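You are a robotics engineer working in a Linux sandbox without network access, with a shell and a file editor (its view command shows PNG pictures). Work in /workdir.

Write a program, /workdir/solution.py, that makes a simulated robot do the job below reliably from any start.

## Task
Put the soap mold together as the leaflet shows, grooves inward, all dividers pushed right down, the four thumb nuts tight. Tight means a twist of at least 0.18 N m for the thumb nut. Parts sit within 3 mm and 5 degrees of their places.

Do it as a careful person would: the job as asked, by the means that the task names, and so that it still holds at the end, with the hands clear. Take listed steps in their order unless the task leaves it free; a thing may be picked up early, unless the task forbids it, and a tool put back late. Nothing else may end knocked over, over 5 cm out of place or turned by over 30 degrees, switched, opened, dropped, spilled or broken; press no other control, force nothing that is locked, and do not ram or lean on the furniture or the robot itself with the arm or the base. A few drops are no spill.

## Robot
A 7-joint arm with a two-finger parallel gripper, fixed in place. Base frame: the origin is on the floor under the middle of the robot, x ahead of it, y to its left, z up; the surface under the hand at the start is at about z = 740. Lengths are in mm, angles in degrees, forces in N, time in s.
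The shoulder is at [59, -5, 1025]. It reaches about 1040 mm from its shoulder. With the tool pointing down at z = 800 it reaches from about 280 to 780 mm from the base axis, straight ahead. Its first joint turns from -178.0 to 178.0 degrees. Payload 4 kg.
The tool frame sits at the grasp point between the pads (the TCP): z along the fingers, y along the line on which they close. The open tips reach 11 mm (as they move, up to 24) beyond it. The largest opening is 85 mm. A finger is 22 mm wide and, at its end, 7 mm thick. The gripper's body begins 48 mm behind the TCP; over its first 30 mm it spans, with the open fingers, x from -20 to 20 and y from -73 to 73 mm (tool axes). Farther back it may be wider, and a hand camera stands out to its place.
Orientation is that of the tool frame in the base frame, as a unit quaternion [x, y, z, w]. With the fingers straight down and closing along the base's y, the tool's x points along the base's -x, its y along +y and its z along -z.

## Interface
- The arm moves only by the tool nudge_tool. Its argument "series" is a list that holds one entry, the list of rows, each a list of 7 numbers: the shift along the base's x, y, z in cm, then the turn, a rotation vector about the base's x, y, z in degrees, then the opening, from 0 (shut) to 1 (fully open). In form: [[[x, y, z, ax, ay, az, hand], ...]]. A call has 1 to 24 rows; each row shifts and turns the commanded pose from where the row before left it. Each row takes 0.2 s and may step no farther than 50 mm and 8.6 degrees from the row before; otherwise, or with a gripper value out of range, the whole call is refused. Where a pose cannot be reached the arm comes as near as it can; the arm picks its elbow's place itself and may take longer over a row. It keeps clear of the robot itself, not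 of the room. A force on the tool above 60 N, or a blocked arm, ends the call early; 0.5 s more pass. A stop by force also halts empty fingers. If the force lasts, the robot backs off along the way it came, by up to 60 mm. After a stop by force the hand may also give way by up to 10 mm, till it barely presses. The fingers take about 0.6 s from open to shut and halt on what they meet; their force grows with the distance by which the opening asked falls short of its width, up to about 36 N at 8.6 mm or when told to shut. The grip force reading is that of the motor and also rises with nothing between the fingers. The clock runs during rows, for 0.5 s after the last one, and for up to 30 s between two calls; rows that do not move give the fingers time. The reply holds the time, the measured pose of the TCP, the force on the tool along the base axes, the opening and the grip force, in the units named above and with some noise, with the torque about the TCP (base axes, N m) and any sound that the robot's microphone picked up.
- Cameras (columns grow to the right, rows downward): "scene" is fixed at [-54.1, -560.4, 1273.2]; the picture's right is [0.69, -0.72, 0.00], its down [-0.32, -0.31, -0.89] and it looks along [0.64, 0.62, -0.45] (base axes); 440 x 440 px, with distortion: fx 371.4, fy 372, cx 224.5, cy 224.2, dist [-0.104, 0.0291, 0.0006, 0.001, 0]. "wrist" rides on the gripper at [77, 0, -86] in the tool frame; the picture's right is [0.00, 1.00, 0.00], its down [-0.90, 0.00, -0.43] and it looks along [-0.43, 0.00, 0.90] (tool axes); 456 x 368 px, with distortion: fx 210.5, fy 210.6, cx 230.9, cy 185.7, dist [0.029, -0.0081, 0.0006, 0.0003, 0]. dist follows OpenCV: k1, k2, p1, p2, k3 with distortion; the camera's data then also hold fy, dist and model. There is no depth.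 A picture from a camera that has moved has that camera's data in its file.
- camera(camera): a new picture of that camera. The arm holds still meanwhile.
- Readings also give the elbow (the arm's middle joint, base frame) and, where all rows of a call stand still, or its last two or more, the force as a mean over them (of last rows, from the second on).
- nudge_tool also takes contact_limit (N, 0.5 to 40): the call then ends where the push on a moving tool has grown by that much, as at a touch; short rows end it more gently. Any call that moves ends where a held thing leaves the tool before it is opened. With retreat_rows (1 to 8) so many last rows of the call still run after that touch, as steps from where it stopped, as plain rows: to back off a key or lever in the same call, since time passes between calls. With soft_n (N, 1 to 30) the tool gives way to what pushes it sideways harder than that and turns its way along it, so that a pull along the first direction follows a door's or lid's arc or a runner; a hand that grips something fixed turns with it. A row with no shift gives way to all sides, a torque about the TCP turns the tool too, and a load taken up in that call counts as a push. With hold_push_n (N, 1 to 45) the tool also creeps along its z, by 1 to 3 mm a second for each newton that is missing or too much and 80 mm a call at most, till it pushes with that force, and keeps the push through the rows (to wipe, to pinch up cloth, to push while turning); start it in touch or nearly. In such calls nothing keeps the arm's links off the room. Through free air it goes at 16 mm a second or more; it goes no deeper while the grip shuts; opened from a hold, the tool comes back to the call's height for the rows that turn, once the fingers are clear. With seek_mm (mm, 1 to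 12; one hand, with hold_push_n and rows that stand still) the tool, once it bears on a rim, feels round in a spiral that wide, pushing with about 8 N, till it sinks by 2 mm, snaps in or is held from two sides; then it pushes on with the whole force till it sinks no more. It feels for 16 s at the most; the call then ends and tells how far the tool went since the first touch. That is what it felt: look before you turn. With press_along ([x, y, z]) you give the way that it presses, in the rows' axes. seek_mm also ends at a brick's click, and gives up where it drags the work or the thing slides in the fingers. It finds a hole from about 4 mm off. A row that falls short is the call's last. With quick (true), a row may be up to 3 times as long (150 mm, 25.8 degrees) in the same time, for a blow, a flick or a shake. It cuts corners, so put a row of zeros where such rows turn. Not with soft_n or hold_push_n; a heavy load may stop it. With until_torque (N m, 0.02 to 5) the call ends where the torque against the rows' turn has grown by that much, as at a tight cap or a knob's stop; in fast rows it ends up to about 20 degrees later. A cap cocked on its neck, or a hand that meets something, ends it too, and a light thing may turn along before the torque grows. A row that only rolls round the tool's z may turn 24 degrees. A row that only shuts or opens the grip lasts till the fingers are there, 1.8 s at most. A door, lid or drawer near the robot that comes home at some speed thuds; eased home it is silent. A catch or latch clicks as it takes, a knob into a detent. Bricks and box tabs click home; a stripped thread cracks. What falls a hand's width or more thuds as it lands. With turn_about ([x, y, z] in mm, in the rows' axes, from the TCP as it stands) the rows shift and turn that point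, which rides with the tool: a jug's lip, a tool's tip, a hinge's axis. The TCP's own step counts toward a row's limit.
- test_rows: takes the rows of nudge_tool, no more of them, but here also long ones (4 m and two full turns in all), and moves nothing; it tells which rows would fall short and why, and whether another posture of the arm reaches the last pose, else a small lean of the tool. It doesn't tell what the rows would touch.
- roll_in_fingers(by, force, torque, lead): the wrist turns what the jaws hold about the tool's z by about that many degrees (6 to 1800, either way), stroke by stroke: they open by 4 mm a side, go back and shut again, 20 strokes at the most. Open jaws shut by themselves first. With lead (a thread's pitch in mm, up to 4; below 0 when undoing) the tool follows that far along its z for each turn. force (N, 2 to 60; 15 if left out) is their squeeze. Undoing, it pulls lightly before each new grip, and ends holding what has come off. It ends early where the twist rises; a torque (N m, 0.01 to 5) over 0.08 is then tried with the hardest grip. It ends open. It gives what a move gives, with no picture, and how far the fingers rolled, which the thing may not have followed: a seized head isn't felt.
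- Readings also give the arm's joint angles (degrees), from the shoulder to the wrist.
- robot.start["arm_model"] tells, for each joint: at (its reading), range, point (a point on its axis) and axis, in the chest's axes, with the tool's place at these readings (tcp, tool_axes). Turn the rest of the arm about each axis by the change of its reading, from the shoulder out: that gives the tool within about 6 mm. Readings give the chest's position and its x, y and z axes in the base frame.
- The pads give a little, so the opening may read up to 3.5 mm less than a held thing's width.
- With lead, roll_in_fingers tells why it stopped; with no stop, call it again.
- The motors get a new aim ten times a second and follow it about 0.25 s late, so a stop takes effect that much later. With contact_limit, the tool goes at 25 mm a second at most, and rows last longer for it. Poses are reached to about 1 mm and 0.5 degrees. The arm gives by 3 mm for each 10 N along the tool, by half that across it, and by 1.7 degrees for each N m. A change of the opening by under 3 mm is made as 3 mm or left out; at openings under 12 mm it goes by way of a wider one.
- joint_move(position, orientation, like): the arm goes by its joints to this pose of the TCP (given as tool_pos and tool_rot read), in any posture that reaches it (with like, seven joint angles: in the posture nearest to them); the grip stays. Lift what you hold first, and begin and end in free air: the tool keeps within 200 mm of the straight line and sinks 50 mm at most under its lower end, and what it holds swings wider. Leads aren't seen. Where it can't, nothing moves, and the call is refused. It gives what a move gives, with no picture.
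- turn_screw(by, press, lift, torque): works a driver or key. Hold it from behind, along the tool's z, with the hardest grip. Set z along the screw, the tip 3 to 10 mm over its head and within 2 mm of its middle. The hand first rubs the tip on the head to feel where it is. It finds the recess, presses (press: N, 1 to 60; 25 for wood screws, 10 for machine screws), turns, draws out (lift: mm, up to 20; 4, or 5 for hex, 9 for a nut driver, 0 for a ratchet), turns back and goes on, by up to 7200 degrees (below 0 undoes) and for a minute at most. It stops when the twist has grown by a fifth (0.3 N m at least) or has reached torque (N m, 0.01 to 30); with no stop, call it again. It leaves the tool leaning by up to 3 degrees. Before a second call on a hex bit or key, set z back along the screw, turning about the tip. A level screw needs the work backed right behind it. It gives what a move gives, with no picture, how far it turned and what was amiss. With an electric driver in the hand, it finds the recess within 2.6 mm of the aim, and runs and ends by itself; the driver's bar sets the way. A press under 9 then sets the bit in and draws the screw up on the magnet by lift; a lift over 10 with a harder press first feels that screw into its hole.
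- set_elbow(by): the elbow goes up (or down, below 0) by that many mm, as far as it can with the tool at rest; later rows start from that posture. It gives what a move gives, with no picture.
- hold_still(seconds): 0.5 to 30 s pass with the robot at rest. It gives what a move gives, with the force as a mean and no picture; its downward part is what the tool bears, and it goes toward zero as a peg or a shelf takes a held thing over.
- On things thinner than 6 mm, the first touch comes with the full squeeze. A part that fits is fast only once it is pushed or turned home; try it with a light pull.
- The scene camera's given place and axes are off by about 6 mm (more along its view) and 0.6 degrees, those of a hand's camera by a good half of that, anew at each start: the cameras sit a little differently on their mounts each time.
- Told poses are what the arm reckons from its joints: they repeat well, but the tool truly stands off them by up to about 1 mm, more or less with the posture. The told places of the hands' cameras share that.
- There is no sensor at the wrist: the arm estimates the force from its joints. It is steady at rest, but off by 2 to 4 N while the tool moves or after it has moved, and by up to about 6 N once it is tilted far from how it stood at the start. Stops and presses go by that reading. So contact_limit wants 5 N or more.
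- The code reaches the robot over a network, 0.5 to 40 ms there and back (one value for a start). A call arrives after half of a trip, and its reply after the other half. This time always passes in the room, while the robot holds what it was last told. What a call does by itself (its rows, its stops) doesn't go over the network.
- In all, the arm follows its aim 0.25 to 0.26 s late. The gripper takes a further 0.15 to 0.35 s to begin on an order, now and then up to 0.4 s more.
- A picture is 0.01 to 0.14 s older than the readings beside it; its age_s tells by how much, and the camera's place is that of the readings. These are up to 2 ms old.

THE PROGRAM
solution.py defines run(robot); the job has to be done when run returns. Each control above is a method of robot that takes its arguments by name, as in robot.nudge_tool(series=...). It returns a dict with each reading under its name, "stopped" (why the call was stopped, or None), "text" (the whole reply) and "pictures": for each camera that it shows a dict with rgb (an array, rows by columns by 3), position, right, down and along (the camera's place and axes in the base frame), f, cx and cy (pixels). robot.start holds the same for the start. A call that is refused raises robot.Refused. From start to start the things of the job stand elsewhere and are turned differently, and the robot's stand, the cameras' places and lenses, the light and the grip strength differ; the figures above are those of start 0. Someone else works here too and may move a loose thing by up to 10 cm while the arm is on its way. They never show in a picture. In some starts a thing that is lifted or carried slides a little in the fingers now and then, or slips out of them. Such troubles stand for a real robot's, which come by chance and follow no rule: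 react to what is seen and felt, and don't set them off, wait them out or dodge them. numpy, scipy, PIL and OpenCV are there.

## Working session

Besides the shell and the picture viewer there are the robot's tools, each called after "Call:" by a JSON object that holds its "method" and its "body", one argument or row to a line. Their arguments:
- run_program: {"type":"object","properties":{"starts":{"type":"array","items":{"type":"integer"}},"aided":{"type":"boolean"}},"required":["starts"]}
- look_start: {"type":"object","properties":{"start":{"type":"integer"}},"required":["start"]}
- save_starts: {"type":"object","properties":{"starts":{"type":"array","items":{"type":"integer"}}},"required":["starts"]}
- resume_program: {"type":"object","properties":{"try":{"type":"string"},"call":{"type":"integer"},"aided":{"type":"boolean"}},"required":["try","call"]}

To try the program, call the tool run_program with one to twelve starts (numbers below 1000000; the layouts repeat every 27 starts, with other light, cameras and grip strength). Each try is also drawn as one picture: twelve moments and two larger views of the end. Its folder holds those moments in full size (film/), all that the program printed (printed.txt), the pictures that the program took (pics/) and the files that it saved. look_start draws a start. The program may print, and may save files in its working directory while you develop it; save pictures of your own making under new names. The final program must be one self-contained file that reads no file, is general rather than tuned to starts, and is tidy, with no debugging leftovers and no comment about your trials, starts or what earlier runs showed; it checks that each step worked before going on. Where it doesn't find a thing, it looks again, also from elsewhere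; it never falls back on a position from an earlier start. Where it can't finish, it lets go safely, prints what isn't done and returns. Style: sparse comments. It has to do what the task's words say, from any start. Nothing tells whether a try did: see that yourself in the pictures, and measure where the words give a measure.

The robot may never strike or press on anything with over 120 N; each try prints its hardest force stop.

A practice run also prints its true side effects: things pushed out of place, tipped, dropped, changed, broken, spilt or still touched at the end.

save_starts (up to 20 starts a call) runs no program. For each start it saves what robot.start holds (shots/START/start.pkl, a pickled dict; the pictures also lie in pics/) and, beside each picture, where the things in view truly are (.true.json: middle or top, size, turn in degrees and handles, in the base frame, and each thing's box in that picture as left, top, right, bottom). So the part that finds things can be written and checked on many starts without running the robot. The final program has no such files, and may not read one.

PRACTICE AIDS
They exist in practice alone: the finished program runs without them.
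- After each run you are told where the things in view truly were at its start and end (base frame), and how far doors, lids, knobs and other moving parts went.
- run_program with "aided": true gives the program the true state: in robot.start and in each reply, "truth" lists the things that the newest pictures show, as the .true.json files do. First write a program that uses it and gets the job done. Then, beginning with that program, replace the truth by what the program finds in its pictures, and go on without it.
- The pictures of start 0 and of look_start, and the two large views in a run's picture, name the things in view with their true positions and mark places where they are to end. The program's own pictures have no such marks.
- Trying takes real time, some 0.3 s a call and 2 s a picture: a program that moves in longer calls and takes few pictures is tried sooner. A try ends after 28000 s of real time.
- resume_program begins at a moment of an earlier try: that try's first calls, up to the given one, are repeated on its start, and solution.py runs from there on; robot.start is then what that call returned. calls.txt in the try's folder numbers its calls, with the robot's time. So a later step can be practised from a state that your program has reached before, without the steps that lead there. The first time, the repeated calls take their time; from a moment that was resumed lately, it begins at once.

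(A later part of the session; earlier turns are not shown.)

```bash
cd /workdir && cat dev/dbg.py dev/e12.py dev/mk.sh dev/mkr.sh dev/ev.sh dev/env.py dev/drops.py dev/sub.py dev/vw.py; ls runs | tail -30; df -h /workdir | tail -1
```

```text
import pickle,time
cv2.setNumThreads(1)
np.set_printoptions(precision=2,suppress=True,linewidth=250)
KNOWN={'time_s','tool_pos','tool_rot','contact_force','mean force','ft_torque','grip_width','gripper_force','joint angles','elbow','chest position','chest axes','fingers rolled','strokes','stopped','sound','','taken','stops so far',"joints allow a turn about the tool's z of"}
SPY=[None];LOGF=[None]
class Spy:
    def __init__(s,robot): s.r=robot;s.start=robot.start;s.calls=0;s.t=robot.start['time_s'];s.truth=robot.start.get('truth');s.n=0;s.Refused=robot.Refused;SPY[0]=s
    def __getattr__(s,k):
        f=getattr(s.r,k)
        def g(**kw):
            r=f(**kw);s.calls+=1;s.t=r.get('time_s',s.t)
            if k=='camera': s.truth=r.get('truth')
            if r.get('sound'): log('   SOUND',r['sound'])
            if r.get('stopped') and 'contact_limit' not in kw: log('   STOP',r['stopped'])
            for l in r.get('text','').split('\n'):
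                if l.split(':')[0].strip() not in KNOWN and not l.startswith('stopped'): log('   TEXT',l)
            return r
        return g
def log(*a):
    if SPY[0] is None:
        if LOGF[0]: print(*a)
        return
    if LOGF[0] is None: LOGF[0]=open('log.txt','w')
    print('%4d'%SPY[0].t,*a,file=LOGF[0],flush=True)
def keep_view(v):
    s=SPY[0];s.n+=1
    pickle.dump(dict(jpg=cv2.imencode('.png',v.rgb.astype(np.uint8))[1],hand=v.hand,mount=v.mount.copy(),focal=v.focal,centre=v.centre,dist=v.dist,gripper=v.gripper.boxes,white=getattr(v,'soft').mean((0,1))/v.rgb.mean((0,1)),carried=[(p.shape.name,p.T) for p in v.carried],truth=s.truth,call=s.calls),open('v%03d.pkl'%s.n,'wb'))
    log('      view',s.n,'call',s.calls)
SH={'mold base':BASE,'grooved side':SIDE,'mold end':END,'long divider':LONG,'cross divider':CROSS,'clamp batten':BATTEN,'thumb nut':NUT}
def describe(p):
    R=turn(-Z*yaw_of(p.T))@p.T[:3,:3];s='%s %s yaw %.2f rp %s sup %.2f/%d'%(p.shape.name,np.round(p.T[:3,3],1),yaw_of(p.T),np.round(rotvec(R)[:2],1),p.support,p.seen)
    tr=[t for t in (SPY[0] and SPY[0].truth or []) if SH.get(t['name']) is p.shape or (t['name']=='mold base' and p.shape.name=='mold')]
    if tr:
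        c=apply(p.T,(0,0,44 if p.shape.name in('mold','base') else p.shape.height/2));t=min(tr,key=lambda t:norm(c-t['centre']))
        s+=' | true d %s yaw %d tilt %d'%(np.round(c-t['centre'],1),t['yaw'],t['tilt'])
    return s
def show(p,tag=''): print(tag,describe(p))
def rep(a,tag,goal=None):
    r=a.reading
    e='' if goal is None else 'err %s %s'%(a.T[:3,3]-goal[:3,3],rotvec(a.T[:3,:3]@goal[:3,:3].T))
    log(tag,a.T[:3,3],e,'F',r['contact_force'],r['ft_torque'],'w',r['grip_width'],r['gripper_force'],r['stopped'] or '')
def truth_parts(tr):
    out=[]
    for t in tr:
        if t['name'] in SH:
            s=SH[t['name']];c=t['centre']
            out.append(Part(s,flat(c[0],c[1],t['foot_top_z'][0] if t['tilt']==0 else c[2]-s.height/2,t['yaw']+(90 if s is BATTEN else 0))))
    return out
def truth_of(name,p):
    tr=[t for t in (SPY[0].truth or []) if t['name']==name]
    return min(tr,key=lambda t:norm(np.array(t['centre'])-p)) if tr else None
SHAPES={s.name:s for s in (BOARD,BASE,SIDE,END,LONG,CROSS,BATTEN,NUT)}
def keep_job(j,tag):
    P=lambda p:None if p is None else (p.shape.name,p.T,p.slack)
    pickle.dump(dict(homes={k.name:v for k,v in j.homes.items()},span=j.span,board=j.board,white=j.white,origin=j.origin,full_grip=j.full_grip,base=P(j.base),held=P(j.held),grip=j.grip,loose=[P(p) for p in j.loose],seats=[P(s.part) for s in j.seats],mount=j.arm.mount,aimed=j.arm.aimed,asked=j.arm.asked,call=SPY[0].calls),open('job_%s.pkl'%tag,'wb'))
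def load_job(j,d):
    def P(x):
        if x is None: return None
        p=Part(SHAPES[x[0]],np.array(x[1]));p.slack=x[2];return p
    j.board,j.base,j.held=d['board'],P(d['base']),P(d['held']);j.white,j.origin,j.full_grip=d['white'],d['origin'],d['full_grip'];j.grip=d['grip'];j.loose=[P(x) for x in d['loose']];j.surveys=1;j.span=d.get('span');j.homes={SHAPES[k]:v for k,v in d.get('homes',{}).items()}
    for s,x in zip(j.seats,d['seats']): s.part=P(x)
    j.arm.mount,j.arm.aimed,j.arm.asked=d['mount'],d['aimed'],d['asked'];SPY[0].calls=d['call']
TRUE_NAME={v:k for k,v in SH.items()}
VERBOSE=False

import random
def inject(job,rng,which):
    hover=job.hover
    def dropping(seat,like):
        i=job.seats.index(seat);arm=job.arm
        if i not in which: return hover(seat,like)
        which.remove(i)
        goal=job.aim_of(seat,like)
        T=shifted(job.rest_of(seat,goal),Z*headroom(seat.shape))@inv(job.grip)
        path=[arm.aimed]
        for g in (raised(arm.aimed,TRAVEL_Z),raised(T,TRAVEL_Z)): path+=between(path[-1],g,45)
        n0=len(between(path[0],raised(arm.aimed,TRAVEL_Z),45));path=path[1:]
        k=rng.randint(min(n0,len(path)-2),max(len(path)-2,n0))
        arm.follow(path[:max(0,k-18)]);rows=[]
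        for j,T in list(enumerate(path))[max(0,k-18):k+4]:
            row=np.round(difference(arm.aimed,T)/ROW_UNITS,2)
            arm.aimed=pose(arm.aimed[:3,3]+10*row[:3],turn(row[3:])@arm.aimed[:3,:3])
            rows.append([float(v) for v in (*row,(seat.shape.width+9)/85 if j>=k else 0)])
        arm.reading=arm.robot.nudge_tool(series=[rows]);arm.asked=seat.shape.width+9
        if arm.reading['stopped']: arm.aimed=arm.T
        log('INJECT',seat.shape.name,k,len(path))
        raise Dropped('injected')
    job.hover=dropping

class Enough(Exception): pass
def run(robot):
    robot=Spy(robot); job=Job(robot)
    rng=random.Random(int(sum(robot.start['tool_pos'])*10)+SEED)
    which=rng.sample(POOL,COUNT);inject(job,rng,which);last=max(which)
    fill=job.fill
    def stop(seat):
        if job.seats.index(seat)>last: raise Enough()
        fill(seat)
    job.fill=stop
    try: job.run()
    except Enough: print('ok')
    except Trouble as e: log('TROUBLE',e);print('trouble',e)
#!/bin/bash
cd /workdir; cat src/[0-8]*.py dev/dbg.py "$@" > solution.py; python3 -m py_compile solution.py
#!/bin/bash
# mkr.sh job.pkl extra.py
cd /workdir; python3 -c "import sys;print('\nJOB='+repr(open(sys.argv[1],'rb').read()))" $1 > /tmp/job.py; dev/mk.sh /tmp/job.py $2
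#!/bin/bash
cd /workdir; for d in runs/$1_start${2:-*}; do echo "--- $d"; grep -vE "TEXT (taken|joints|stopped|stops)|twist at the wrist" $d/log.txt | grep -E "RETRY|TROUBLE|FAILED|PRESS [^n]|REGRIP|screwed.*False|SOUND|STOP|SHORT|TEXT|INJECT|DROPPED|READY|DRAG|LAG" | sed -E "s/\{'name': '[a-z ]*', //; s/'size': \[[^]]*\], //; s/ +/ /g" | cut -c1-${W:-120} | head -${N:-14}; done
import glob,sys,os,json
os.chdir('/workdir');sys.path.insert(0,'dev')
for f in sorted(glob.glob('src/[0-8]*.py'))+['dev/dbg.py','dev/draw.py']: exec(compile(open(f).read(),f,'exec'))
from pk import sheet
from PIL import Image
BYNAME={s.name:s for s in (BASE,SIDE,END,LONG,CROSS,BATTEN,NUT)}
def loadv(run,n,mount=None):
    d=pickle.load(open('%s/v%03d.pkl'%(run,n),'rb'))
    v=View(dict(rgb=cv2.imdecode(d['jpg'],1),f=d['focal'][0],fy=d['focal'][1],cx=d['centre'][0],cy=d['centre'][1],dist=d['dist']),d['hand'],85,d['mount'] if mount is None else mount)
    v.gripper.boxes=d['gripper'];v.carried=[Part(BYNAME[k],T) for k,T in d['carried']];v.soft*=d.get('white',1);v.truth=d['truth'];return v
exec(open('/workdir/dev/env.py').read())
import re
class FakeRobot:
    def __init__(s): s.start=pickle.load(open('shots/0/start.pkl','rb'))
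def offline_job(d):
    j=Job(FakeRobot());SPY[0]=type('S',(),dict(calls=0,truth=None,t=0))();load_job(j,d);SPY[0]=None;return j
def drops():
    for f in sorted(glob.glob('runs/019_*/log.txt')):
        run=os.path.dirname(f);prev={}
        for l in open(f):
            m=re.search(r'DROP (.*?) (\d+) \[(.*?)\] (\d+) (.*)',l)
            if m: yield run,BYNAME[m.group(1)],np.array(m.group(3).split(),float),int(m.group(4)),eval(m.group(5))
def load_drop(run,n):
    j=offline_job(pickle.load(open('%s/job_drop%d.pkl'%(run,n),'rb')))
    return j,[loadv(run,n+k) for k in range(4)]
def sub(a,b,f='50_job'):
    f='/workdir/src/%s.py'%f
    s=open(f).read(); assert s.count(a)==1,(f,s.count(a),a); open(f,'w').write(s.replace(a,b,1))
def between(a,b,new,f='50_job'):
    f='/workdir/src/%s.py'%f
    s=open(f).read(); i=s.index(a); j=s.index(b,i) if b else len(s); open(f,'w').write(s[:i]+new+s[j:])
import sys,pickle,cv2,glob
sys.path.insert(0,'/workdir/dev')
from pk import sheet
# vw.py cols scale run:n,n,n ...
ims=[];lab=[]
for a in sys.argv[3:]:
    r,ns=a.split(':');r=glob.glob('/workdir/runs/*'+r)[0]
    for n in ns.split(','): ims.append(cv2.imdecode(pickle.load(open('%s/v%03d.pkl'%(r,int(n)),'rb'))['jpg'],1));lab.append(r.split('/')[-1]+' '+n)
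sheet(ims,'/workdir/v/a.png',int(sys.argv[1]),float(sys.argv[2]),lab)
017_start21
017_start4
017_start7
018_start13
019_start10
019_start11
019_start12
019_start14
019_start15
019_start17
019_start3
019_start4
019_start5
019_start6
019_start8
019_start9
020_start18
020_start2
020_start20
020_start4
020_start5
020_start6
021_start1
021_start11
021_start12
021_start3
021_start4
021_start6
021_start8
021_start9
/dev/vda        252G  4.3G   77G   6% /
```

```bash
cd /workdir && grep -n "=== seat" runs/021_start6/log.txt | head; awk '/=== seat 1 /{c++} c==1' runs/021_start6/log.txt | grep -vE "view|cand|TEXT" | cut -c1-200 | head -50
```

```text
67:  41 === seat 0 side call 28 [35.0, 43.6, -12.6, 70.4, 25.5, 45.7, -37.1]
102: 118 === seat 1 side call 73 [12.7, 27.2, -4.1, 110.4, 18.1, 18.4, -24.8]
191: 286 === seat 1 side call 183 [25.8, 29.4, -1.2, 83.2, 1.6, 57.6, -5.7]
230: 332 === seat 1 side call 217 [21.3, 23.9, 5.8, 120.9, 8.9, 10.7, -17.7]
275: 405 === seat 1 side call 256 [15.1, 59.7, -11.5, 34.6, 9.4, 104.1, -1.3]
603: 961 === seat 1 side call 576 [-9.2, 25.4, -52.0, 100.6, 28.9, 56.7, -39.4]
659:1050 === seat 1 side call 639 [9.7, 40.5, -31.9, 95.3, 52.5, 34.8, -57.8]
676:1073 === seat 1 side call 656 [33.1, 60.4, -27.8, 32.3, 40.1, 92.4, -48.0]
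679:1075 === seat 1 side call 657 [29.0, 61.2, -29.9, 39.1, 42.4, 87.1, -51.9]
 118 === seat 1 side call 73 [12.7, 27.2, -4.1, 110.4, 18.1, 18.4, -24.8]
 118 pull 70
 123   near nut [479.9 203.4 751.3] yaw -134.67 rp [-2.5  4.6] sup 0.91/86 | true d [-1.2  0.7  2.8] yaw -17 tilt 0
 123   level nut [480.1 202.3 749.2] yaw -134.67 rp [-0.  0.] sup 0.86/88 | true d [-0.9  0.3  0.7] yaw -17 tilt 0 0.3
 123   READY nut [480.1 202.3 749.2] yaw 0.00 rp [0. 0.] sup 0.86/88 | true d [-0.9  0.3  0.7] yaw -17 tilt 0 (array([ -0.  ,   0.  ,  25.53, 180.  ,   0.  ,   0.  ]), 42, 0) False
 126   above nut [480.5 202.1 749.4] yaw -0.01 rp [0. 0.] sup 0.95/66 | true d [-0.5  0.1  0.9] yaw -17 tilt 0
 126   found nut [480.4 202.1 749.2] yaw -0.00 rp [-0. -0.] sup 0.91/160 | true d [-0.6  0.1  0.7] yaw -17 tilt 0
 131   gripped [480.1 202.3 774.5] err [-0.26  0.21 -0.28] [-0.23  0.35  0.23] F [-0.3, -0.2, 1.7] [0.18, -0.09, 0.07] w 26.0 22.7 
 132   lay nut 0.3456477808181568 180.0
 138   laid down [482.4 -85.  774.4] err [-0.3   0.82  0.1 ] [-0.    0.11  0.22] F [1.9, -0.9, 0.6] [0.3, 0.37, 0.1] w 26.0 22.8 stopped in row 8: the force on the tool changed by as much as was asked
 146   near nut [464.6 138.9 748.9] yaw -0.00 rp [-0.  0.] sup 0.92/84 | true d [-0.4 -0.1  0.4] yaw -105 tilt 0
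 146   level nut [464.5 138.9 748.9] yaw -0.00 rp [0. 0.] sup 0.91/84 | true d [-0.5 -0.1  0.4] yaw -105 tilt 0 0.3
 146   READY nut [464.5 138.9 748.9] yaw 0.00 rp [0. 0.] sup 0.91/84 | true d [-0.5 -0.1  0.4] yaw -105 tilt 0 (array([ -0.  ,   0.  ,  25.53, 180.  ,   0.  ,   0.  ]), 42, 0) False
 149   above nut [464.5 139.1 749.3] yaw 0.01 rp [-0. -0.] sup 0.91/66 | true d [-0.6  0.1  0.8] yaw -105 tilt 0
 149   found nut [464.4 139.1 749.2] yaw 0.00 rp [0. 0.] sup 0.91/150 | true d [-0.6  0.1  0.7] yaw -105 tilt 0
 154   gripped [464.3 138.6 774.6] err [-0.12 -0.53 -0.12] [-0.35 -0.   -0.11] F [1.8, 0.6, -0.8] [0.13, 0.22, 0.26] w 26.8 23.4 
 156   lay nut 0.0023341971630047595 180.0
 162   laid down [ 482.6 -156.4  774.2] err [-0.35 -0.58 -0.21] [-0.34 -0.11 -0.12] F [1.6, -0.1, 0.3] [0.14, 0.25, 0.25] w 26.8 22.5 stopped in row 8: the force on the tool changed by as much as was 
 171   near nut [465.5 259.4 749.1] yaw -0.00 rp [ 0. -0.] sup 0.78/84 | true d [-0.5  0.4  0.6] yaw 75 tilt 0
 171   level nut [465.1 259.  749.2] yaw -0.00 rp [0. 0.] sup 0.94/84 | true d [-0.9 -0.   0.7] yaw 75 tilt 0 0.3
 171   READY nut [465.1 259.  749.2] yaw 0.00 rp [0. 0.] sup 0.94/84 | true d [-0.9 -0.   0.7] yaw 75 tilt 0 (array([ -0.  ,   0.  ,  25.53, 180.  ,   0.  ,   0.  ]), 42, 0) False
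 174   above nut [466.1 259.5 749.4] yaw -0.00 rp [ 0. -0.] sup 0.85/66 | true d [0.1 0.5 0.9] yaw 75 tilt 0
 174   found nut [465.8 259.5 748.9] yaw -0.00 rp [ 0. -0.] sup 0.91/151 | true d [-0.2  0.5  0.4] yaw 75 tilt 0
 179   gripped [466.3 260.1 774.8] err [0.51 0.63 0.32] [0.22 0.24 0.23] F [-0.1, -2.6, 0.7] [0.41, 0.01, 0.18] w 26.8 22.1 
 180   lay nut 0.240397724046075 180.0
 186   laid down [484.3 514.1 774.1] err [ 0.89 -0.08 -0.79] [0.23 0.23 0.22] F [1.7, -1.0, 0.4] [0.32, 0.35, 0.14] w 26.0 23.3 stopped in row 8: the force on the tool changed by as much as was asked;
 195   near nut [523.3 118.6 749. ] yaw -0.00 rp [ 0. -0.] sup 0.89/88 | true d [-1.7  0.6  0.5] yaw 180 tilt 0
 195   level nut [523.3 118.6 749. ] yaw -0.00 rp [ 0. -0.] sup 0.90/88 | true d [-1.7  0.6  0.5] yaw 180 tilt 0 0.3
 195   READY nut [523.3 118.6 749. ] yaw 0.00 rp [ 0. -0.] sup 0.90/88 | true d [-1.7  0.6  0.5] yaw 180 tilt 0 (array([  0.  ,   0.  ,  25.53, 180.  ,  -0.  ,  -0.  ]), 42, 0) False
 198   above nut [525.  118.5 749.2] yaw 0.02 rp [-0.  0.] sup 0.96/44 | true d [0.  0.5 0.7] yaw 180 tilt 0
 198   found nut [524.4 118.5 748.4] yaw 0.00 rp [-0. -0.] sup 0.89/133 | true d [-0.6  0.5 -0.1] yaw 180 tilt 0
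 202   gripped [524.1 118.8 774.2] err [-0.3   0.29  0.29] [-0.11 -0.1  -0.  ] F [2.1, 1.0, 0.2] [-0.22, 0.3, 0.04] w 28.0 22.6 
 204   lay nut 0.0978572600152237 180.0
 210   laid down [ 521.9 -215.6  773.9] err [-0.9   0.22 -0.94] [ 0.   -0.11 -0.01] F [0.5, 0.5, -1.1] [0.05, 0.28, 0.06] w 28.0 22.7 stopped in row 8: the force on the tool changed by as much as was 
 218   track mold [657.9 193.6 749. ] yaw -89.94 rp [-0.   0.1] sup 0.80/998 | true d [-1.1 -0.4  0. ] yaw -90 tilt 0 moved [ 0.55  0.11  0.01 -0.03  0.06  0.17]
 218    base base [657.7 193.5 749. ] yaw -90.08 rp [-0.  0.] sup 0.62/536 | true d [-1.3 -0.5  0. ] yaw -90 tilt 0
 218    high -0.4/0.86
 229   pulled [498.8 221.9 812.5] err [ 4.  -0.2  0.4] [ 0.3  -0.27 -0.02] F [6.7, 1.4, 0.8] [-0.07, 0.27, -0.03] w 20.0 22.1 
 238   track mold [590.3 194.4 749. ] yaw -89.75 rp [-0.  0.] sup 0.77/1013 | true d [-1.7  0.4  0. ] yaw -90 tilt 0 moved [-1.03 -0.01  0.04 -0.03  0.01  0.33]
 238    base base [590.3 194.4 749. ] yaw -89.74 rp [-0.  0.] sup 0.60/560 | true d [-1.7  0.4  0. ] yaw -90 tilt 0
 238    high 0.0/0.93
 243   near side [623.2 449.  749. ] yaw -0.01 rp [1.2 0.2] sup 0.56/355 | true d [0.2 0.5 0.5] yaw 0 tilt 0
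 243   level side [623.2 448.2 748.8] yaw -0.03 rp [ 0. -0.] sup 0.66/283 | true d [0.2 0.2 0.3] yaw 0 tilt 0 0.3
 243   plan [ 33.56   0.    37.17   0.   -10.     0.  ] 36.0
 246   above side [623.  448.8 748.7] yaw -0.12 rp [ 0.  -0.1] sup 0.95/124 | true d [-0.1  0.8  0.2] yaw 0 tilt 0
 246   found side [623.  448.8 748.5] yaw -0.08 rp [ 0. -0.] sup 0.73/407 | true d [-0.   0.7 -0. ] yaw 0 tilt 0
 251   gripped [656.9 448.6 785.4] err [ 0.38 -0.09 -0.26] [ 0.1   0.03 -0.02] F [3.9, 0.4, 1.5] [0.05, 0.67, 0.16] w 20.0 23.1 
 257    true {'name': 'grooved side', 'centre': [684.0, 206.0, 905.0], 'size': [300.0, 20.0, 45.0], 'yaw': 90.0, 'tilt': 0, 'foot_top_z': [882.0, 928.0]} mine [683.23 206.75 904.3 ]
 257   stayed mold [588.9 194.8 749. ] yaw -89.76 rp [-0. -0.] sup 0.94/254 | true d [-3.1  0.8  0. ] yaw -90 tilt 0 moved [-0.49 -1.4  -0.01 -0.01 -0.01 -0.02]
 261    settle [-0.55  0.79  0.6   0.17  0.25  0.19] slid -0.7 F [-0.3 -1.4  6. ]
```

```bash
cd /workdir && for d in runs/017_start* runs/019_start* runs/020_start* runs/021_start*; do awk -v d=$(basename $d) '/=== seat/{s=$4; n=$5} (n=="side"||n=="batten") && /feel /{k[s]++} (n=="side"||n=="batten") && /FAILED/{f[s]++} END{printf "%s:",d; for (i in k) printf " %s=%d%s",i,k[i],(f[i]?"F":""); print ""}' $d/log.txt; done
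```

```text
017_start13: 0=8 1=8 9=11 10=16
017_start14: 0=8 1=37 9=8 10=8
017_start16: 0=8 1=8 9=10 10=8
017_start18: 0=8 1=8 9=9 10=14
017_start19: 0=8 1=8 9=19 10=26
017_start2: 0=8 1=8 9=61F 10=11
017_start20: 0=8 1=8 9=45F 10=8
017_start21: 0=8 1=20 9=16 10=55F
017_start4: 0=8 1=8 9=8 10=8
017_start7: 0=8 1=8 9=8 10=50F
019_start10:
019_start11:
019_start12:
019_start14:
019_start15:
019_start17:
019_start3:
019_start4:
019_start5:
019_start6:
019_start8:
019_start9:
020_start18:
020_start2:
020_start20:
020_start4:
020_start5:
020_start6:
021_start1: 0=8 1=8
021_start11: 0=8 1=8
021_start12: 0=8 1=8
021_start3: 0=8 1=8
021_start4: 0=8 1=12
021_start6: 0=11 1=201F
021_start8: 0=8 1=8
021_start9: 0=8 1=12
```

```bash
cd /workdir && sed -n '160,192p' runs/021_start6/log.txt | grep -vE "view|cand|TEXT" | cut -c1-170; echo; for r in 017_start2 017_start20 017_start21 017_start7; do echo == $r; awk '/=== seat (9|10) /{c=1} /=== seat 11/{c=0} c' runs/$r/log.txt | grep -E "===|settle|feel|FAILED|step|sink|stayed" | awk '/FAILED/{print; f=1} {a[NR]=$0} END{}' | cut -c1-220; done
```

```text
 243   near side [623.2 449.  749. ] yaw -0.01 rp [1.2 0.2] sup 0.56/355 | true d [0.2 0.5 0.5] yaw 0 tilt 0
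 243   level side [623.2 448.2 748.8] yaw -0.03 rp [ 0. -0.] sup 0.66/283 | true d [0.2 0.2 0.3] yaw 0 tilt 0 0.3
 243   plan [ 33.56   0.    37.17   0.   -10.     0.  ] 36.0
 246   above side [623.  448.8 748.7] yaw -0.12 rp [ 0.  -0.1] sup 0.95/124 | true d [-0.1  0.8  0.2] yaw 0 tilt 0
 246   found side [623.  448.8 748.5] yaw -0.08 rp [ 0. -0.] sup 0.73/407 | true d [-0.   0.7 -0. ] yaw 0 tilt 0
 251   gripped [656.9 448.6 785.4] err [ 0.38 -0.09 -0.26] [ 0.1   0.03 -0.02] F [3.9, 0.4, 1.5] [0.05, 0.67, 0.16] w 20.0 23.1 
 257    true {'name': 'grooved side', 'centre': [684.0, 206.0, 905.0], 'size': [300.0, 20.0, 45.0], 'yaw': 90.0, 'tilt': 0, 'foot_top_z': [882.0, 928.0]} mine [683.23 206
 257   stayed mold [588.9 194.8 749. ] yaw -89.76 rp [-0. -0.] sup 0.94/254 | true d [-3.1  0.8  0. ] yaw -90 tilt 0 moved [-0.49 -1.4  -0.01 -0.01 -0.01 -0.02]
 261    settle [-0.55  0.79  0.6   0.17  0.25  0.19] slid -0.7 F [-0.3 -1.4  6. ]
 267     feel 70.0 0 -3.3 [0. 0.] lag [0.47 0.55] F [ 2.9  0.3 -2.2]
 268     feel 70.0 0 -6.0 [0. 0.] lag [-0.45  0.23] F [ 2.7  0.1 -3.4]
 270     feel 70.0 1 -3.3 [0. 0.] lag [-0.14  0.79] F [ 3.4  0.6 -2.2]
 271     feel 70.0 1 -6.0 [0. 0.] lag [-0.13  0.23] F [ 4.4 -0.9 -1.3]
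 273     step 58.0 lag [-0.83 -0.47] F [ 6.   0.  -1.1]
 276     feel 51.0 0 -3.3 [0. 0.] lag [ 0.52 -0.89] F [ 3.4  0.8 -1.2]
 277     feel 51.0 0 -6.0 [0. 0.] lag [ 0.02 -0.03] F [ 4.  -0.6 -1.1]
 279     feel 51.0 1 -3.3 [0. 0.] lag [-0.65  0.31] F [ 2.5  0.  -1.1]
 280     feel 51.0 1 -6.0 [0. 0.] lag [-0.2   0.89] F [ 2.6  2.  -1.8]
 281     step 39.0 lag [5.8  6.89] F [-0.2  1.6  7.4]
 281    FAILED {'name': 'grooved side', 'centre': [683.0, 194.0, 832.0], 'size': [300.0, 20.0, 45.0], 'yaw': 90.0, 'tilt': 4, 'foot_top_z': [800.0, 864.0]} mine [682.73 1
 286    STOP stopped in row 13: the held thing left the tool; the commanded pose is now the measured one
 286 RETRY a part slipped out of the fingers
 286 === seat 1 side call 183 [25.8, 29.4, -1.2, 83.2, 1.6, 57.6, -5.7]

== 017_start2
 656    FAILED {'name': 'clamp batten', 'centre': [633.0, 218.0, 819.0], 'size': [34.0, 204.0, 10.0], 'yaw': -88.0, 'tilt': 1, 'foot_top_z': [813.0, 825.0]} mine [634.33 217.94 819.04]
== 017_start20
 772    FAILED {'name': 'clamp batten', 'centre': [614.0, 275.0, 817.0], 'size': [34.0, 204.0, 10.0], 'yaw': 90.0, 'tilt': 0, 'foot_top_z': [812.0, 822.0]} mine [614.87 275.2  820.07]
== 017_start21
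 834    FAILED {'name': 'clamp batten', 'centre': [637.0, -33.0, 817.0], 'size': [34.0, 204.0, 10.0], 'yaw': -89.0, 'tilt': 0, 'foot_top_z': [812.0, 823.0]} mine [637.01 -32.63 818.98]
== 017_start7
 852    FAILED {'name': 'clamp batten', 'centre': [591.0, 64.0, 820.0], 'size': [34.0, 204.0, 10.0], 'yaw': -90.0, 'tilt': 2, 'foot_top_z': [812.0, 828.0]} mine [590.37  63.88 819.53]
```

```bash
cd /workdir && for r in 017_start20 017_start21; do echo == $r; awk '/=== seat (9|10) /{c=1} /=== seat 11/{c=0} c' runs/$r/log.txt | grep -E "===|settle|feel|FAILED|step|sink|stayed|press" | sed -E 's/ +/ /g' | cut -c1-110 | awk '{a[NR]=$0} /FAILED/{f=NR} END{for(i=1;i<=NR;i++) if (i>f-42 && i<f+3) print a[i]}'; done
```

```text
== 017_start20
 653 === seat 9 batten call 464
 674 stayed mold [615.3 145.7 749.1] yaw -89.57 rp [-0. -0.] sup 0.89/536 | true d [ 1.3 -0.3 0.1] yaw -90 til
 678 settle [ 0.09 -0.06 -0.94 0.19 0.07 0.16] slid 0.7 F [-0.7 0.7 10.8]
 685 feel 25.0 0 -3.3 [0. 0.] lag [-0.18 0.99] F [0.2 0.9 0.6]
 685 feel 25.0 0 -6.0 [0. 0.] lag [-0.44 0.83] F [-0.5 0.7 0.5]
 688 feel 25.0 1 -3.3 [0. 0.] lag [-0.07 0.73] F [-0.2 -0.7 0.9]
 689 feel 25.0 1 -6.0 [0. 0.] lag [-0.39 0.78] F [-0.3 -0.4 0.2]
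 690 step 13.0 lag [-0.89 0.28] F [-1. 0. 0.8]
 693 feel 6.0 0 -3.3 [0. 0.] lag [-0.46 1.18] F [-0.6 -0.5 -0.8]
 694 feel 6.0 0 -5.0 [0. 0.] lag [0.16 1.6 ] F [-0.8 0.1 -0.1]
 697 feel 6.0 1 -3.3 [0. 0.] lag [0.76 2.19] F [ 0.7 -0.2 3.9]
 699 feel 6.0 1 -3.3 [1.3 0. ] lag [0.82 2.15] F [-0.5 -0.4 3.2]
 702 feel 6.0 1 -3.3 [-0.65 1.13] lag [0.94 2.23] F [-1. -2.2 2.9]
 704 feel 6.0 1 -3.3 [-0.65 -1.13] lag [0.57 2.15] F [ 1.3 -0.9 3. ]
 707 feel 6.0 1 -3.3 [0.65 1.13] lag [0.8 1.99] F [ 1.7 -0.2 3.2]
 709 feel 6.0 1 -3.3 [-1.3 0. ] lag [0.89 2.26] F [1. 1.8 4. ]
 712 feel 6.0 1 -3.3 [ 0.65 -1.13] lag [0.44 2.07] F [-1.1 0.1 3. ]
 714 feel 6.0 1 -3.3 [2.08 1.2 ] lag [0.91 1.91] F [-2.6 -1.2 3.7]
 717 feel 6.0 1 -3.3 [-2.08 1.2 ] lag [0.65 1.92] F [5. 0.6 1.5]
 719 feel 6.0 1 -3.3 [-0. -2.4] lag [0.39 1.93] F [0. 2.4 3.7]
 722 feel 6.0 1 -3.3 [0. 2.4] lag [0.73 2.2 ] F [-1.2 -2.9 1.2]
 724 feel 6.0 1 -3.3 [-2.08 -1.2 ] lag [0.72 2.04] F [4.4 1.9 3. ]
 727 feel 6.0 1 -3.3 [ 2.08 -1.2 ] lag [0.86 1.94] F [-2.2 1.2 4.1]
 729 feel 6.0 1 -3.3 [2.6 0. ] lag [0.71 2.04] F [-1.9 -0.3 4.5]
 732 feel 6.0 1 -3.3 [-1.3 2.25] lag [0.17 2.07] F [ 1.2 -1. 2.7]
 734 feel 6.0 1 -3.3 [-1.3 -2.25] lag [0.82 1.62] F [2.4 2.2 3.1]
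 737 feel 6.0 1 -3.3 [1.3 2.25] lag [-0.17 2.46] F [-3. -1.6 2.9]
 739 feel 6.0 1 -3.3 [-2.6 0. ] lag [0.72 1.69] F [2.9 1.3 0.8]
 742 feel 6.0 1 -3.3 [ 1.3 -2.25] lag [0.28 2.32] F [-0.9 4.8 2.3]
 744 feel 6.0 1 -3.3 [3.48 0.93] lag [-0.35 2.58] F [-3.9 1.2 3.5]
 747 feel 6.0 1 -3.3 [0.93 3.48] lag [0.25 2.17] F [-1.6 -2.4 0.7]
 749 feel 6.0 1 -3.3 [-2.55 2.55] lag [0.6 2.11] F [2.9 0. 2.1]
 752 feel 6.0 1 -3.3 [-3.48 -0.93] lag [0.41 2.23] F [4.3 0.7 1.2]
 754 feel 6.0 1 -3.3 [-0.93 -3.48] lag [0.13 2.25] F [1. 1.8 3.5]
 757 feel 6.0 1 -3.3 [ 2.55 -2.55] lag [0.34 1.94] F [-4.6 0.5 4.7]
 759 feel 6.0 1 -3.3 [2.55 2.55] lag [0.59 2.1 ] F [-6.4 -1.9 2.2]
 762 feel 6.0 1 -3.3 [-0.93 3.48] lag [0.58 2.11] F [-1. -2.8 3.6]
 764 feel 6.0 1 -3.3 [-3.48 0.93] lag [0.9 2.4] F [ 5.3 -0.2 2. ]
 767 feel 6.0 1 -3.3 [-2.55 -2.55] lag [0.74 2.17] F [ 1.8 -0.3 1.4]
 769 feel 6.0 1 -3.3 [ 0.93 -3.48] lag [0.3 2.13] F [-2.6 3.1 1.4]
 772 feel 6.0 1 -3.3 [ 3.48 -0.93] lag [-0.17 2.44] F [-4.9 1.7 4.5]
 772 FAILED {'name': 'clamp batten', 'centre': [614.0, 275.0, 817.0], 'size': [34.0, 204.0, 10.0], 'yaw': 90.0
 784 stayed mold [615.7 146.3 749.1] yaw -89.43 rp [-0. 0.] sup 0.89/535 | true d [1.8 0.3 0.1] yaw -90 tilt 0
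 788 settle [ 0.01 -1.04 -7.39 -0.12 0.03 0.17] slid 5.6 F [-2.9 1. 13.4]
== 017_start21
 750 feel 6.0 1 -3.3 [-0.65 1.13] lag [1.07 0.73] F [-4.3 -0.9 2.1]
 750 feel 6.0 1 -5.0 [-0.65 1.13] lag [1.84 1.36] F [-5.4 -0.8 5.2]
 753 feel 6.0 0 -3.3 [-0.65 0. ] lag [2.03 0.16] F [ 1. -1.6 3. ]
 756 feel 6.0 0 -3.3 [-1.95 0. ] lag [ 2.29 -0.51] F [-2.7 -1.6 3.8]
 758 feel 6.0 0 -3.3 [0. 1.13] lag [ 1.63 -0.25] F [ 1.8 -1. 2.8]
 761 feel 6.0 0 -3.3 [ 0. -1.13] lag [1.37 0.22] F [ 2.1 -2.3 3.5]
 761 feel 6.0 0 -5.0 [ 0. -1.13] lag [2.18 0.8 ] F [ 1.5 -2.3 5.4]
 764 feel 6.0 0 -3.3 [-1.3 1.13] lag [ 1.78 -0.61] F [-3.2 -1.7 4.5]
 766 feel 6.0 0 -3.3 [0.65 0. ] lag [ 1.41 -0.03] F [-1.3 -2.4 3. ]
 767 feel 6.0 0 -5.0 [0.65 0. ] lag [2.5 0.46] F [ 0.2 -2.4 2.7]
 769 feel 6.0 0 -3.3 [-1.3 -1.13] lag [ 1.62 -0.25] F [-2. -3.4 3.2]
 772 feel 6.0 0 -3.3 [-2.73 1.2 ] lag [ 1.98 -1.03] F [-4.2 -2.1 3.8]
 775 feel 6.0 0 -3.3 [1.43 1.2 ] lag [1.7 0.27] F [ 2. -1.8 3.5]
 777 feel 6.0 0 -3.3 [-0.65 -2.4 ] lag [ 1.81 -0.66] F [ 0.4 -2.6 4.4]
 780 feel 6.0 0 -3.3 [-0.65 2.4 ] lag [ 1.98 -0.23] F [-2.4 0.7 4.9]
 782 feel 6.0 0 -3.3 [ 1.43 -1.2 ] lag [2.15 0.41] F [ 2.1 -2.2 3.6]
 785 feel 6.0 0 -3.3 [-2.73 -1.2 ] lag [ 2.37 -1.25] F [-2.1 -1.6 3.7]
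 787 feel 6.0 0 -3.3 [-3.25 0. ] lag [ 2.3 -1.39] F [-2.7 -1.1 4.1]
 790 feel 6.0 0 -3.3 [0.65 2.25] lag [1.53 0.23] F [ 2.6 -0.2 2.7]
 790 feel 6.0 0 -5.0 [0.65 2.25] lag [2.4 0.14] F [ 2.5 -0.1 3.9]
 793 feel 6.0 0 -3.3 [ 0.65 -2.25] lag [1.62 0.14] F [ 0.8 -4.7 1.4]
 795 feel 6.0 0 -3.3 [-1.95 2.25] lag [ 1.62 -0.28] F [-0.2 -1.7 2.3]
 798 feel 6.0 0 -3.3 [1.95 0. ] lag [1.75 0.61] F [ 3.9 -2.3 3.1]
 800 feel 6.0 0 -3.3 [-1.95 -2.25] lag [ 1.53 -0.19] F [-0.4 -3.6 2.4]
 801 feel 6.0 0 -5.0 [-1.95 -2.25] lag [2.27 0.68] F [-0.6 -3. 3. ]
 804 feel 6.0 0 -3.3 [-4.13 0.93] lag [ 1.21 -0.89] F [-5.7 -1.1 1.9]
 804 feel 6.0 0 -5.0 [-4.13 0.93] lag [ 2.66 -0.79] F [-4.3 -1.3 4. ]
 807 feel 6.0 0 -3.3 [-1.58 3.48] lag [1.57 0.38] F [-1.3 2. 2.7]
 807 feel 6.0 0 -5.0 [-1.58 3.48] lag [ 1.65 -0.13] F [-0.3 1.1 3.5]
 810 feel 6.0 0 -3.3 [1.9 2.55] lag [1.87 1.3 ] F [4.2 0.6 2.6]
 813 feel 6.0 0 -3.3 [ 2.83 -0.93] lag [2.03 1.76] F [4.2 0.3 2.7]
 815 feel 6.0 0 -3.3 [ 0.28 -3.48] lag [ 1.52 -0.41] F [ 0.1 -4.2 2.2]
 816 feel 6.0 0 -5.0 [ 0.28 -3.48] lag [2.18 0.75] F [ 1.9 -3.1 2.2]
 818 feel 6.0 0 -3.3 [-3.2 -2.55] lag [ 1.52 -1.26] F [-2.1 -2.1 1.7]
 819 feel 6.0 0 -5.0 [-3.2 -2.55] lag [ 1.8 -0.09] F [-2. -2.1 3.2]
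 821 feel 6.0 0 -3.3 [-3.2 2.55] lag [ 1.84 -1.61] F [-1.8 -0.3 0.4]
 824 feel 6.0 0 -3.3 [0.28 3.48] lag [ 2.24 -0.17] F [2.1 2.6 1.8]
 826 feel 6.0 0 -3.3 [2.83 0.93] lag [2.3 1.45] F [6. 0.3 3.3]
 829 feel 6.0 0 -3.3 [ 1.9 -2.55] lag [2.13 0.37] F [ 2.8 -3.2 4.1]
 831 feel 6.0 0 -3.3 [-1.58 -3.48] lag [ 1.8 -0.74] F [-1.1 -4.3 3. ]
 834 feel 6.0 0 -3.3 [-4.13 -0.93] lag [ 1.82 -1.61] F [-3.9 -3. 2.4]
 834 FAILED {'name': 'clamp batten', 'centre': [637.0, -33.0, 817.0], 'size': [34.0, 204.0, 10.0], 'yaw': -89.
 843 stayed mold [634.3 95.6 749.1] yaw -88.29 rp [-0. 0.] sup 0.86/495 | true d [0.3 0.6 0.1] yaw -89 tilt 0 
 846 settle [-0.04 0.86 -6.33 -0.01 0. -0.08] slid 6.3 F [ 0.1 -2.4 9.7]
```

```bash
cd /workdir && for d in runs/017_start* runs/021_start*; do awk -v d=$(basename $d) '/=== seat/{s=$4; n=$5} (s>1&&s<9) && /feel /{k[s]++} (s>1&&s<9) && /FAILED/{f[s]++} (s>1&&s<9) && /sink /{w[s]++} /gripped/{g=$(NF)} END{printf "%s g%s:",d,g; for (i=2;i<9;i++) printf " %d/%d%s",k[i],w[i],(f[i]?"F":""); print ""}' $d/log.txt; done
```

```text
017_start13 g44.8: 4/1 4/1 4/1 4/1 4/1 4/1 4/1
017_start14 g28.4: 4/1 4/1 4/1 4/1 4/1 4/1 4/1
017_start16 g43.8: 4/1 4/1 4/1 4/1 4/1 5/1 5/1
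017_start18 g23.8: 8/5F 4/1 4/1 4/1 4/1 4/1 4/1F
017_start19 g31.2: 5/1 4/1 4/1 4/1 4/1 4/1 4/1
017_start2 g45.3: 4/1 4/1 4/1 4/1 4/1 4/1 4/1
017_start20 g41.8: 4/1 4/1 4/1 4/1 4/1 4/1 4/1
017_start21 g31.6: 4/1 4/1 4/1 6/1 8/14F 4/1 4/1
017_start4 g24.6: 8/5F 27/5F 4/1 27/1F 4/1 4/1 4/1
017_start7 g39.8: 4/1 4/1 4/1 4/1 4/1 5/1 4/1
021_start1 g37.8: 4/1 4/1 8/2 5/1 4/1 4/1 8/1
021_start11 g40.5: 4/1 4/1 5/1 8/2 4/1 4/1 8/2
021_start12 g34.5: 4/1 9/2 4/1 0/0 0/0 0/0 0/0
021_start3 ggot: 4/1 0/0 0/0 0/0 0/0 0/0 0/0
021_start4 g20.6: 4/1 4/1 4/1 22/1F 8/2 12/15F 0/0
021_start6 g22.7: 0/0 0/0 0/0 0/0 0/0 0/0 0/0
021_start8 g29.4: 4/1 0/0 0/0 0/0 0/0 0/0 0/0
021_start9 g36.4: 4/1 4/1 8/2 0/0 0/0 0/0 0/0
```

```bash
cd /workdir && show(){ echo == $1 $2; awk -v s=$2 '/=== seat/{c=($4==s)} c' runs/$1/log.txt | grep -E "settle|feel|FAILED|step|sink|press|REGRIP|gripped" | sed -E "s/\{'name': '[a-z ]*', //; s/'size': \[[^]]*\], //; s/ +/ /g" | cut -c1-130 | head -$3; }; show 017_start4 2 16; show 021_start4 5 26; show 021_start4 7 32
```

```text
== 017_start4 2
 185 gripped [514.4 506.2 784.2] err [-0.75 0.33 -0.69] [-0.12 -0.12 0.04] F [-1.4, -0.3, 1.7] [-0.03, -0.26, -0.1] w 10.1 25.5 
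 194 settle [ 0.8 -0.04 0.06 -0.24 -0.22 -0.02] slid -0.7 F [-0.2 -4.5 11.1]
 199 feel 45.0 1 -3.3 [1.2 0. ] lag [-0.37 -0.43] F [-0.5 -2.4 -0.2]
 200 feel 45.0 1 -6.0 [1.2 0. ] lag [ 0.41 -0.4 ] F [-2. -0.1 -1.7]
 203 feel 45.0 0 -3.3 [-1.2 0. ] lag [ 0.52 -0.92] F [-0.1 -1.9 0.2]
 203 feel 45.0 0 -6.0 [-1.2 0. ] lag [0.73 0.07] F [ 0.7 -1.9 -0.1]
 205 step 33.0 lag [ 0.5 -0.51] F [-0.2 -1.1 -0.6]
 209 sink (0, 0) level 4.7 lag [0. 0.] F [-1.3 -0.1 0. ]
 211 sink (0, 0.6) level 4.8 lag [0. 0.] F [ 1. 1. -0.7]
 214 sink (0, -0.6) level 4.7 lag [0. 0.] F [ 0.5 -1.7 2.1]
 216 sink (0.7, 0) level 4.4 lag [0. 0.] F [ 0.6 -1.2 0. ]
 216 FAILED 'centre': [542.0, 293.0, 790.0], 'yaw': -175.0, 'tilt': 0, 'foot_top_z': [767.0, 812.0]} mine [542.01 293.41 793.9 ]
 230 settle [ 0.36 0.14 -4.79 0.14 -0.16 0.31] slid 4.0 F [-3.4 -2.5 13.3]
 240 feel 45.0 0 -3.3 [-1.2 0. ] lag [ 1.06 -0.7 ] F [-0.9 0.6 -0.6]
 241 feel 45.0 0 -6.0 [-1.2 0. ] lag [ 0.28 -0.71] F [-2.3 -1.1 -0.8]
 243 feel 45.0 1 -3.3 [1.2 0. ] lag [-0.01 -0.39] F [ 0.9 -1.4 -0.5]
== 021_start4 5
 370 gripped [514.9 -41.9 784.7] err [-0.17 -0.29 0.22] [-0.15 -0.12 0.44] F [0.4, -0.3, 1.0] [-0.04, -0.12, -0.06] w 4.0 22.4 
 380 settle [ 0.22 -0.21 1.01 0.17 0.04 -0.49] slid -0.8 F [-3.1 -1.6 12.6]
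 387 feel 45.0 0 -3.3 [-1.5 0. ] lag [ 0.3 -0.1] F [-1.4 -0.5 0.7]
 388 feel 45.0 0 -6.0 [-1.5 0. ] lag [0.84 0.35] F [-1.1 -1.7 0.3]
 390 feel 45.0 1 -3.3 [1.5 0. ] lag [0.2 2.61] F [-0.7 -5. 1.5]
 393 feel 45.0 1 -3.3 [2.3 0.5] lag [-0.16 2.37] F [-0.5 -6.3 1.8]
 395 feel 45.0 1 -3.3 [ 2.3 -0.5] lag [-0.01 2.02] F [-1.6 -4. 2.4]
 398 feel 45.0 1 -3.3 [3.3 0. ] lag [0.07 1.13] F [ 0.6 -3.9 2.2]
 398 feel 45.0 1 -6.0 [3.3 0. ] lag [0.68 2.92] F [-0.8 -3.9 4.6]
 401 feel 45.0 1 -3.3 [2.5 2. ] lag [-0.32 1.33] F [ 2.4 -2.3 0.7]
 401 feel 45.0 1 -6.0 [2.5 2. ] lag [0.55 2.65] F [ 0.2 -4.9 4.7]
 404 feel 45.0 1 -3.3 [ 2.5 -2. ] lag [-0.54 1.74] F [-0.3 -5.4 2.5]
 406 feel 45.0 1 -3.3 [4.3 0.5] lag [-0.67 1.67] F [-0.3 -5.9 0.6]
 409 feel 45.0 1 -3.3 [ 3.7 -2. ] lag [-0.33 1.53] F [ 1.1 -5.8 0.1]
 410 feel 45.0 1 -6.0 [ 3.7 -2. ] lag [0.58 3.21] F [ 0.7 -6.2 3.8]
 412 feel 45.0 1 -3.3 [3.7 2. ] lag [-0.33 1.13] F [-0.4 -9.1 0.9]
 413 feel 45.0 1 -6.0 [3.7 2. ] lag [0.74 2.65] F [ 0. -9.4 1.3]
 415 feel 45.0 1 -3.3 [0.5 0. ] lag [0.21 1.39] F [ 2.6 -1.9 3.4]
 416 feel 45.0 1 -6.0 [0.5 0. ] lag [0.8 2.39] F [ 1.9 -2.5 5. ]
 419 feel 45.0 1 -3.3 [5.3 0. ] lag [-1.45 1.64] F [ 0.7 -6.2 2.4]
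 419 FAILED 'centre': [522.0, 178.0, 830.0], 'yaw': 95.0, 'tilt': 2, 'foot_top_z': [803.0, 857.0]} mine [522.09 177.34 829.95]
 434 settle [ 0.03 0.78 -5.09 0.1 0.35 0.42] slid 4.3 F [-2.6 -2.8 13.7]
 440 feel 45.0 1 -3.3 [1.5 0. ] lag [-0.27 1.05] F [ 0. -0.3 -2.3]
 441 feel 45.0 1 -6.0 [1.5 0. ] lag [-1.16 -0.07] F [ 1.3 -0.2 0.3]
 444 feel 45.0 0 -3.3 [-2.5 0. ] lag [-0.46 1.24] F [-0.7 0. -0.1]
 444 feel 45.0 0 -6.0 [-2.5 0. ] lag [-1.06 0.84] F [ 1.2 -0.2 -0.7]
== 021_start4 7
 884 gripped [ 514.7 -155.6 785.3] err [-0.39 -0.27 0.4 ] [-0.43 0.22 0.14] F [-0.5, 0.7, 0.0] [-0.13, -0.19, -0.03] w 4.0 21.4 
 976 gripped [502.1 90.9 833.2] err [ 0.36 -0.12 -1.9 ] [-0.47 -0.21 0.1 ] F [0.4, 0.4, 5.0] [-0.42, -0.08, -0.12] w 45.5 24.7 
1042 gripped [476.3 81.7 833.7] err [ 0.46 -0.1 -1.01] [ 0.01 -0.26 -0.12] F [-1.4, -2.7, 3.7] [0.25, -0.28, -0.05] w 45.2 24.5 
1151 gripped [499.7 79.6 826.1] err [ 1.59 -5.64 -8.33] [-0.59 -0.17 -0.57] F [0.7, -7.0, 3.2] [-0.39, -0.37, -0.17] w 45.2 24.6 
1175 gripped [408.4 252.8 823. ] err [-0.39 0.54 0.1 ] [ 0.06 -0.02 -0.39] F [-1.0, 1.0, 2.0] [0.1, 0.12, -0.71] w 4.0 21.8 
1187 settle [-0.27 0.61 -1.4 0.23 -0.04 0.21] slid 2.1 F [-3.9 -0.6 13.4]
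1198 feel 14.0 0 -3.3 [0. 0.] lag [ 0.05 -0.28] F [ 0.1 -0.1 0.9]
1198 feel 14.0 0 -6.0 [0. 0.] lag [-0.24 -0.19] F [ 0.2 0.5 -0.8]
1201 feel 14.0 1 -3.3 [0. 0.] lag [-0.37 0.11] F [-0.8 1.7 -1.9]
1202 feel 14.0 1 -6.0 [0. 0.] lag [-0.47 -0.12] F [ 1.1 0.2 -0.5]
1203 step 2.0 lag [-0.77 -0.42] F [ 0.7 -0.6 -1.7]
1205 sink (0, 0) level -0.2 lag [0. 0.] F [-0.4 -0.8 -0.4]
1207 press level -0.2 lag [10.1 9.84] F [-6.2 0.9 20.5]
1223 gripped [ 515.6 -155.2 784.9] err [-0.13 -0.12 0.04] [-0.03 -0.12 0.15] F [-1.6, 1.6, 1.8] [-0.29, -0.28, -0.07] w 4.0 20.6 
1233 settle [-1.07 0.11 0.24 0.12 -0.01 0. ] slid -0.2 F [-1.5 -0.2 9.5]
1239 feel 45.0 0 -3.3 [-0.5 0. ] lag [ 0.31 -0.32] F [-1.4 -0.9 0.1]
1239 feel 45.0 0 -6.0 [-0.5 0. ] lag [0.66 0.54] F [-2.4 -0.3 -0.1]
1242 feel 45.0 1 -3.3 [0.5 0. ] lag [0.01 0.19] F [-0.9 -0.7 -0.3]
1243 feel 45.0 1 -6.0 [0.5 0. ] lag [ 0.04 -0.03] F [-1.1 0. 2.5]
1244 step 33.0 lag [-0.83 -0.56] F [1. 1. 1.1]
1247 sink (0, 0) level 21.9 lag [0. 0.] F [ 0. -1.3 -0.1]
1250 sink (0, 0.6) level 20.7 lag [0. 0.] F [-0.3 0.8 -0.2]
1252 sink (0, -0.6) level 21.9 lag [0. 0.] F [-1.8 1.6 -0.3]
1254 sink (0.7, 0) level 21.7 lag [0. 0.] F [-2.4 0.6 0.9]
1257 sink (-0.7, 0) level 21.4 lag [0. 0.] F [-0.5 1. 0. ]
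1259 sink (0, 1.2) level 20.3 lag [0. 0.] F [-2.3 1. 0.1]
1262 sink (0, -1.2) level 21.4 lag [0. 0.] F [-0.5 0. 0.9]
1264 sink (0.7, 0.9) level 20.0 lag [0. 0.] F [-1.7 1.4 2.1]
1267 sink (-0.7, -0.9) level 21.4 lag [0. 0.] F [-1.5 0.1 1.8]
1269 sink (0.7, -0.9) level 21.1 lag [0. 0.] F [-1.3 -0.3 -0.3]
1272 sink (-0.7, 0.9) level 20.1 lag [0. 0.] F [-1.2 0.9 -0.2]
1274 sink (1.4, 0) level 20.7 lag [0. 0.] F [-3.1 -0.1 0.2]
```

```bash
cd /workdir && grep -nE "gripped|found|READY|plan|RETRY|DROPPED|laid" runs/021_start1/log.txt | sed -E 's/ +/ /g' | cut -c1-230 | head -32
```

```text
72: 58 plan [ 40.46 -0. 50. 31.26 -0. 177.27] 29.0
75: 61 found side [514.5 296.2 749. ] yaw -179.97 rp [-0. 0.] sup 0.91/404 | true d [-0.5 0.2 0.5] yaw -180 tilt 0
76: 65 gripped [474. 297. 808.] err [-0.03 0.84 9.06] [ 0.1 -0.26 -0.01] F [0.9, -0.3, -0.4] [-0.08, -0.06, 0.14] w 29.1 0.1 stopped in row 5: the force on the tool changed by as much as was asked; the commanded pose now lies on t
77: 67 RETRY the fingers did not get hold of the side
88: 78 plan [ 40.46 -0. 50. 31.26 -0. 177.27] 29.0
91: 81 found side [514.7 296.3 748.6] yaw 179.97 rp [-0. 0.] sup 0.90/408 | true d [-0.3 0.3 0.1] yaw 180 tilt 0
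92: 84 gripped [474.3 296.3 808.4] err [0.07 0.03 9.83] [-0.03 0.1 0.14] F [0.1, -1.0, -1.3] [0.16, -0.14, 0.13] w 29.1 0.0 stopped in row 5: the force on the tool changed by as much as was asked; the commanded pose now lies on th
93: 86 RETRY the fingers did not get hold of the side
104: 97 plan [ 40.46 -0. 50. 31.26 -0. 177.27] 29.0
107: 100 found side [514.6 296.2 748.8] yaw -179.89 rp [-0. 0.] sup 0.91/407 | true d [-0.4 0.2 0.3] yaw 180 tilt 0
108: 103 gripped [473.9 295.5 808. ] err [-0.24 -0.65 9.18] [ 0.22 0.1 -0.07] F [1.7, 0.2, 1.4] [-0.11, 0.24, -0.01] w 29.1 0.0 stopped in row 5: the force on the tool changed by as much as was asked; the commanded pose now lies o
109: 105 RETRY the fingers did not get hold of the side
120: 116 plan [ 40.46 -0. 50. 31.26 -0. 177.27] 29.0
123: 118 found side [514.2 296.6 748.8] yaw -179.97 rp [-0. 0.] sup 0.88/408 | true d [-0.8 0.6 0.3] yaw 180 tilt 0
124: 122 gripped [473.8 296.8 808. ] err [0.05 0.26 9.23] [-0.16 -0.01 0.06] F [-1.9, 1.7, 0.5] [-0.3, -0.37, -0.1] w 29.1 0.0 stopped in row 5: the force on the tool changed by as much as was asked; the commanded pose now lies on
125: 124 RETRY the fingers did not get hold of the side
136: 135 plan [35. 0. 41.6 0. 0. 0. ] 29.0
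139: 138 found side [634.9 338.1 749.1] yaw 2.80 rp [0.1 0. ] sup 0.89/528 | true d [-0.1 0.1 0.6] yaw 3 tilt 0
140: 143 gripped [669.4 339.6 790.4] err [-0.48 -0.19 -0.27] [-0.17 0.21 -0.16] F [-0.4, 1.0, -0.7] [-0.22, -0.13, -0.07] w 19.8 42.0 
142: 147 RETRY injected
154: 159 DROPPED [501.6 108.7 920.6]
188: 226 plan [35. 0. 41.6 0. 0. 0. ] 36.0
191: 231 found side [524.1 197.2 787.2] yaw -50.61 rp [30. 5.4] sup 0.92/611 | true d [-0.4 -0.3 0.6] yaw -51 tilt 30
192: 235 gripped [532.5 154.4 819.6] err [ 0.14 -0.03 -0.09] [ 0.04 0.27 -0.24] F [1.5, -0.9, -0.7] [0.15, 0.05, 0.21] w 19.8 41.7 
220: 285 plan [-35. 0. 35.6 0. 0. 180. ] 36.0
223: 288 found side [515.5 296.2 748.9] yaw -180.00 rp [-0. 0.] sup 0.90/430 | true d [0.5 0.2 0.4] yaw -180 tilt 0
224: 293 gripped [550.6 295.7 784.4] err [ 0.08 -0.47 -0.12] [ 0.31 0.12 -0. ] F [-0.4, 0.7, 2.2] [-0.09, -0.27, 0.22] w 19.8 42.0 
226: 294 RETRY a part slipped out of the fingers
242: 306 DROPPED [550.6 296.4 829.5] side [515.8 295.9 750.2] yaw -179.94 rp [-0.6 0. ] sup 0.89/937 | true d [-0.2 0.7 1.7] yaw 180 tilt 0
247: 310 plan [-35. 0. 35.6 0. 0. 180. ] 36.0
250: 313 found side [516.4 295.7 749. ] yaw 179.89 rp [-0. 0.] sup 0.91/411 | true d [0.4 0.6 0.5] yaw 180 tilt 0
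251: 318 gripped [551.5 295.3 785.2] err [ 0.1 -0.27 0.57] [-0.04 0.02 -0.12] F [0.0, 0.8, -0.8] [0.0, -0.16, -0.08] w 19.8 41.7 
```

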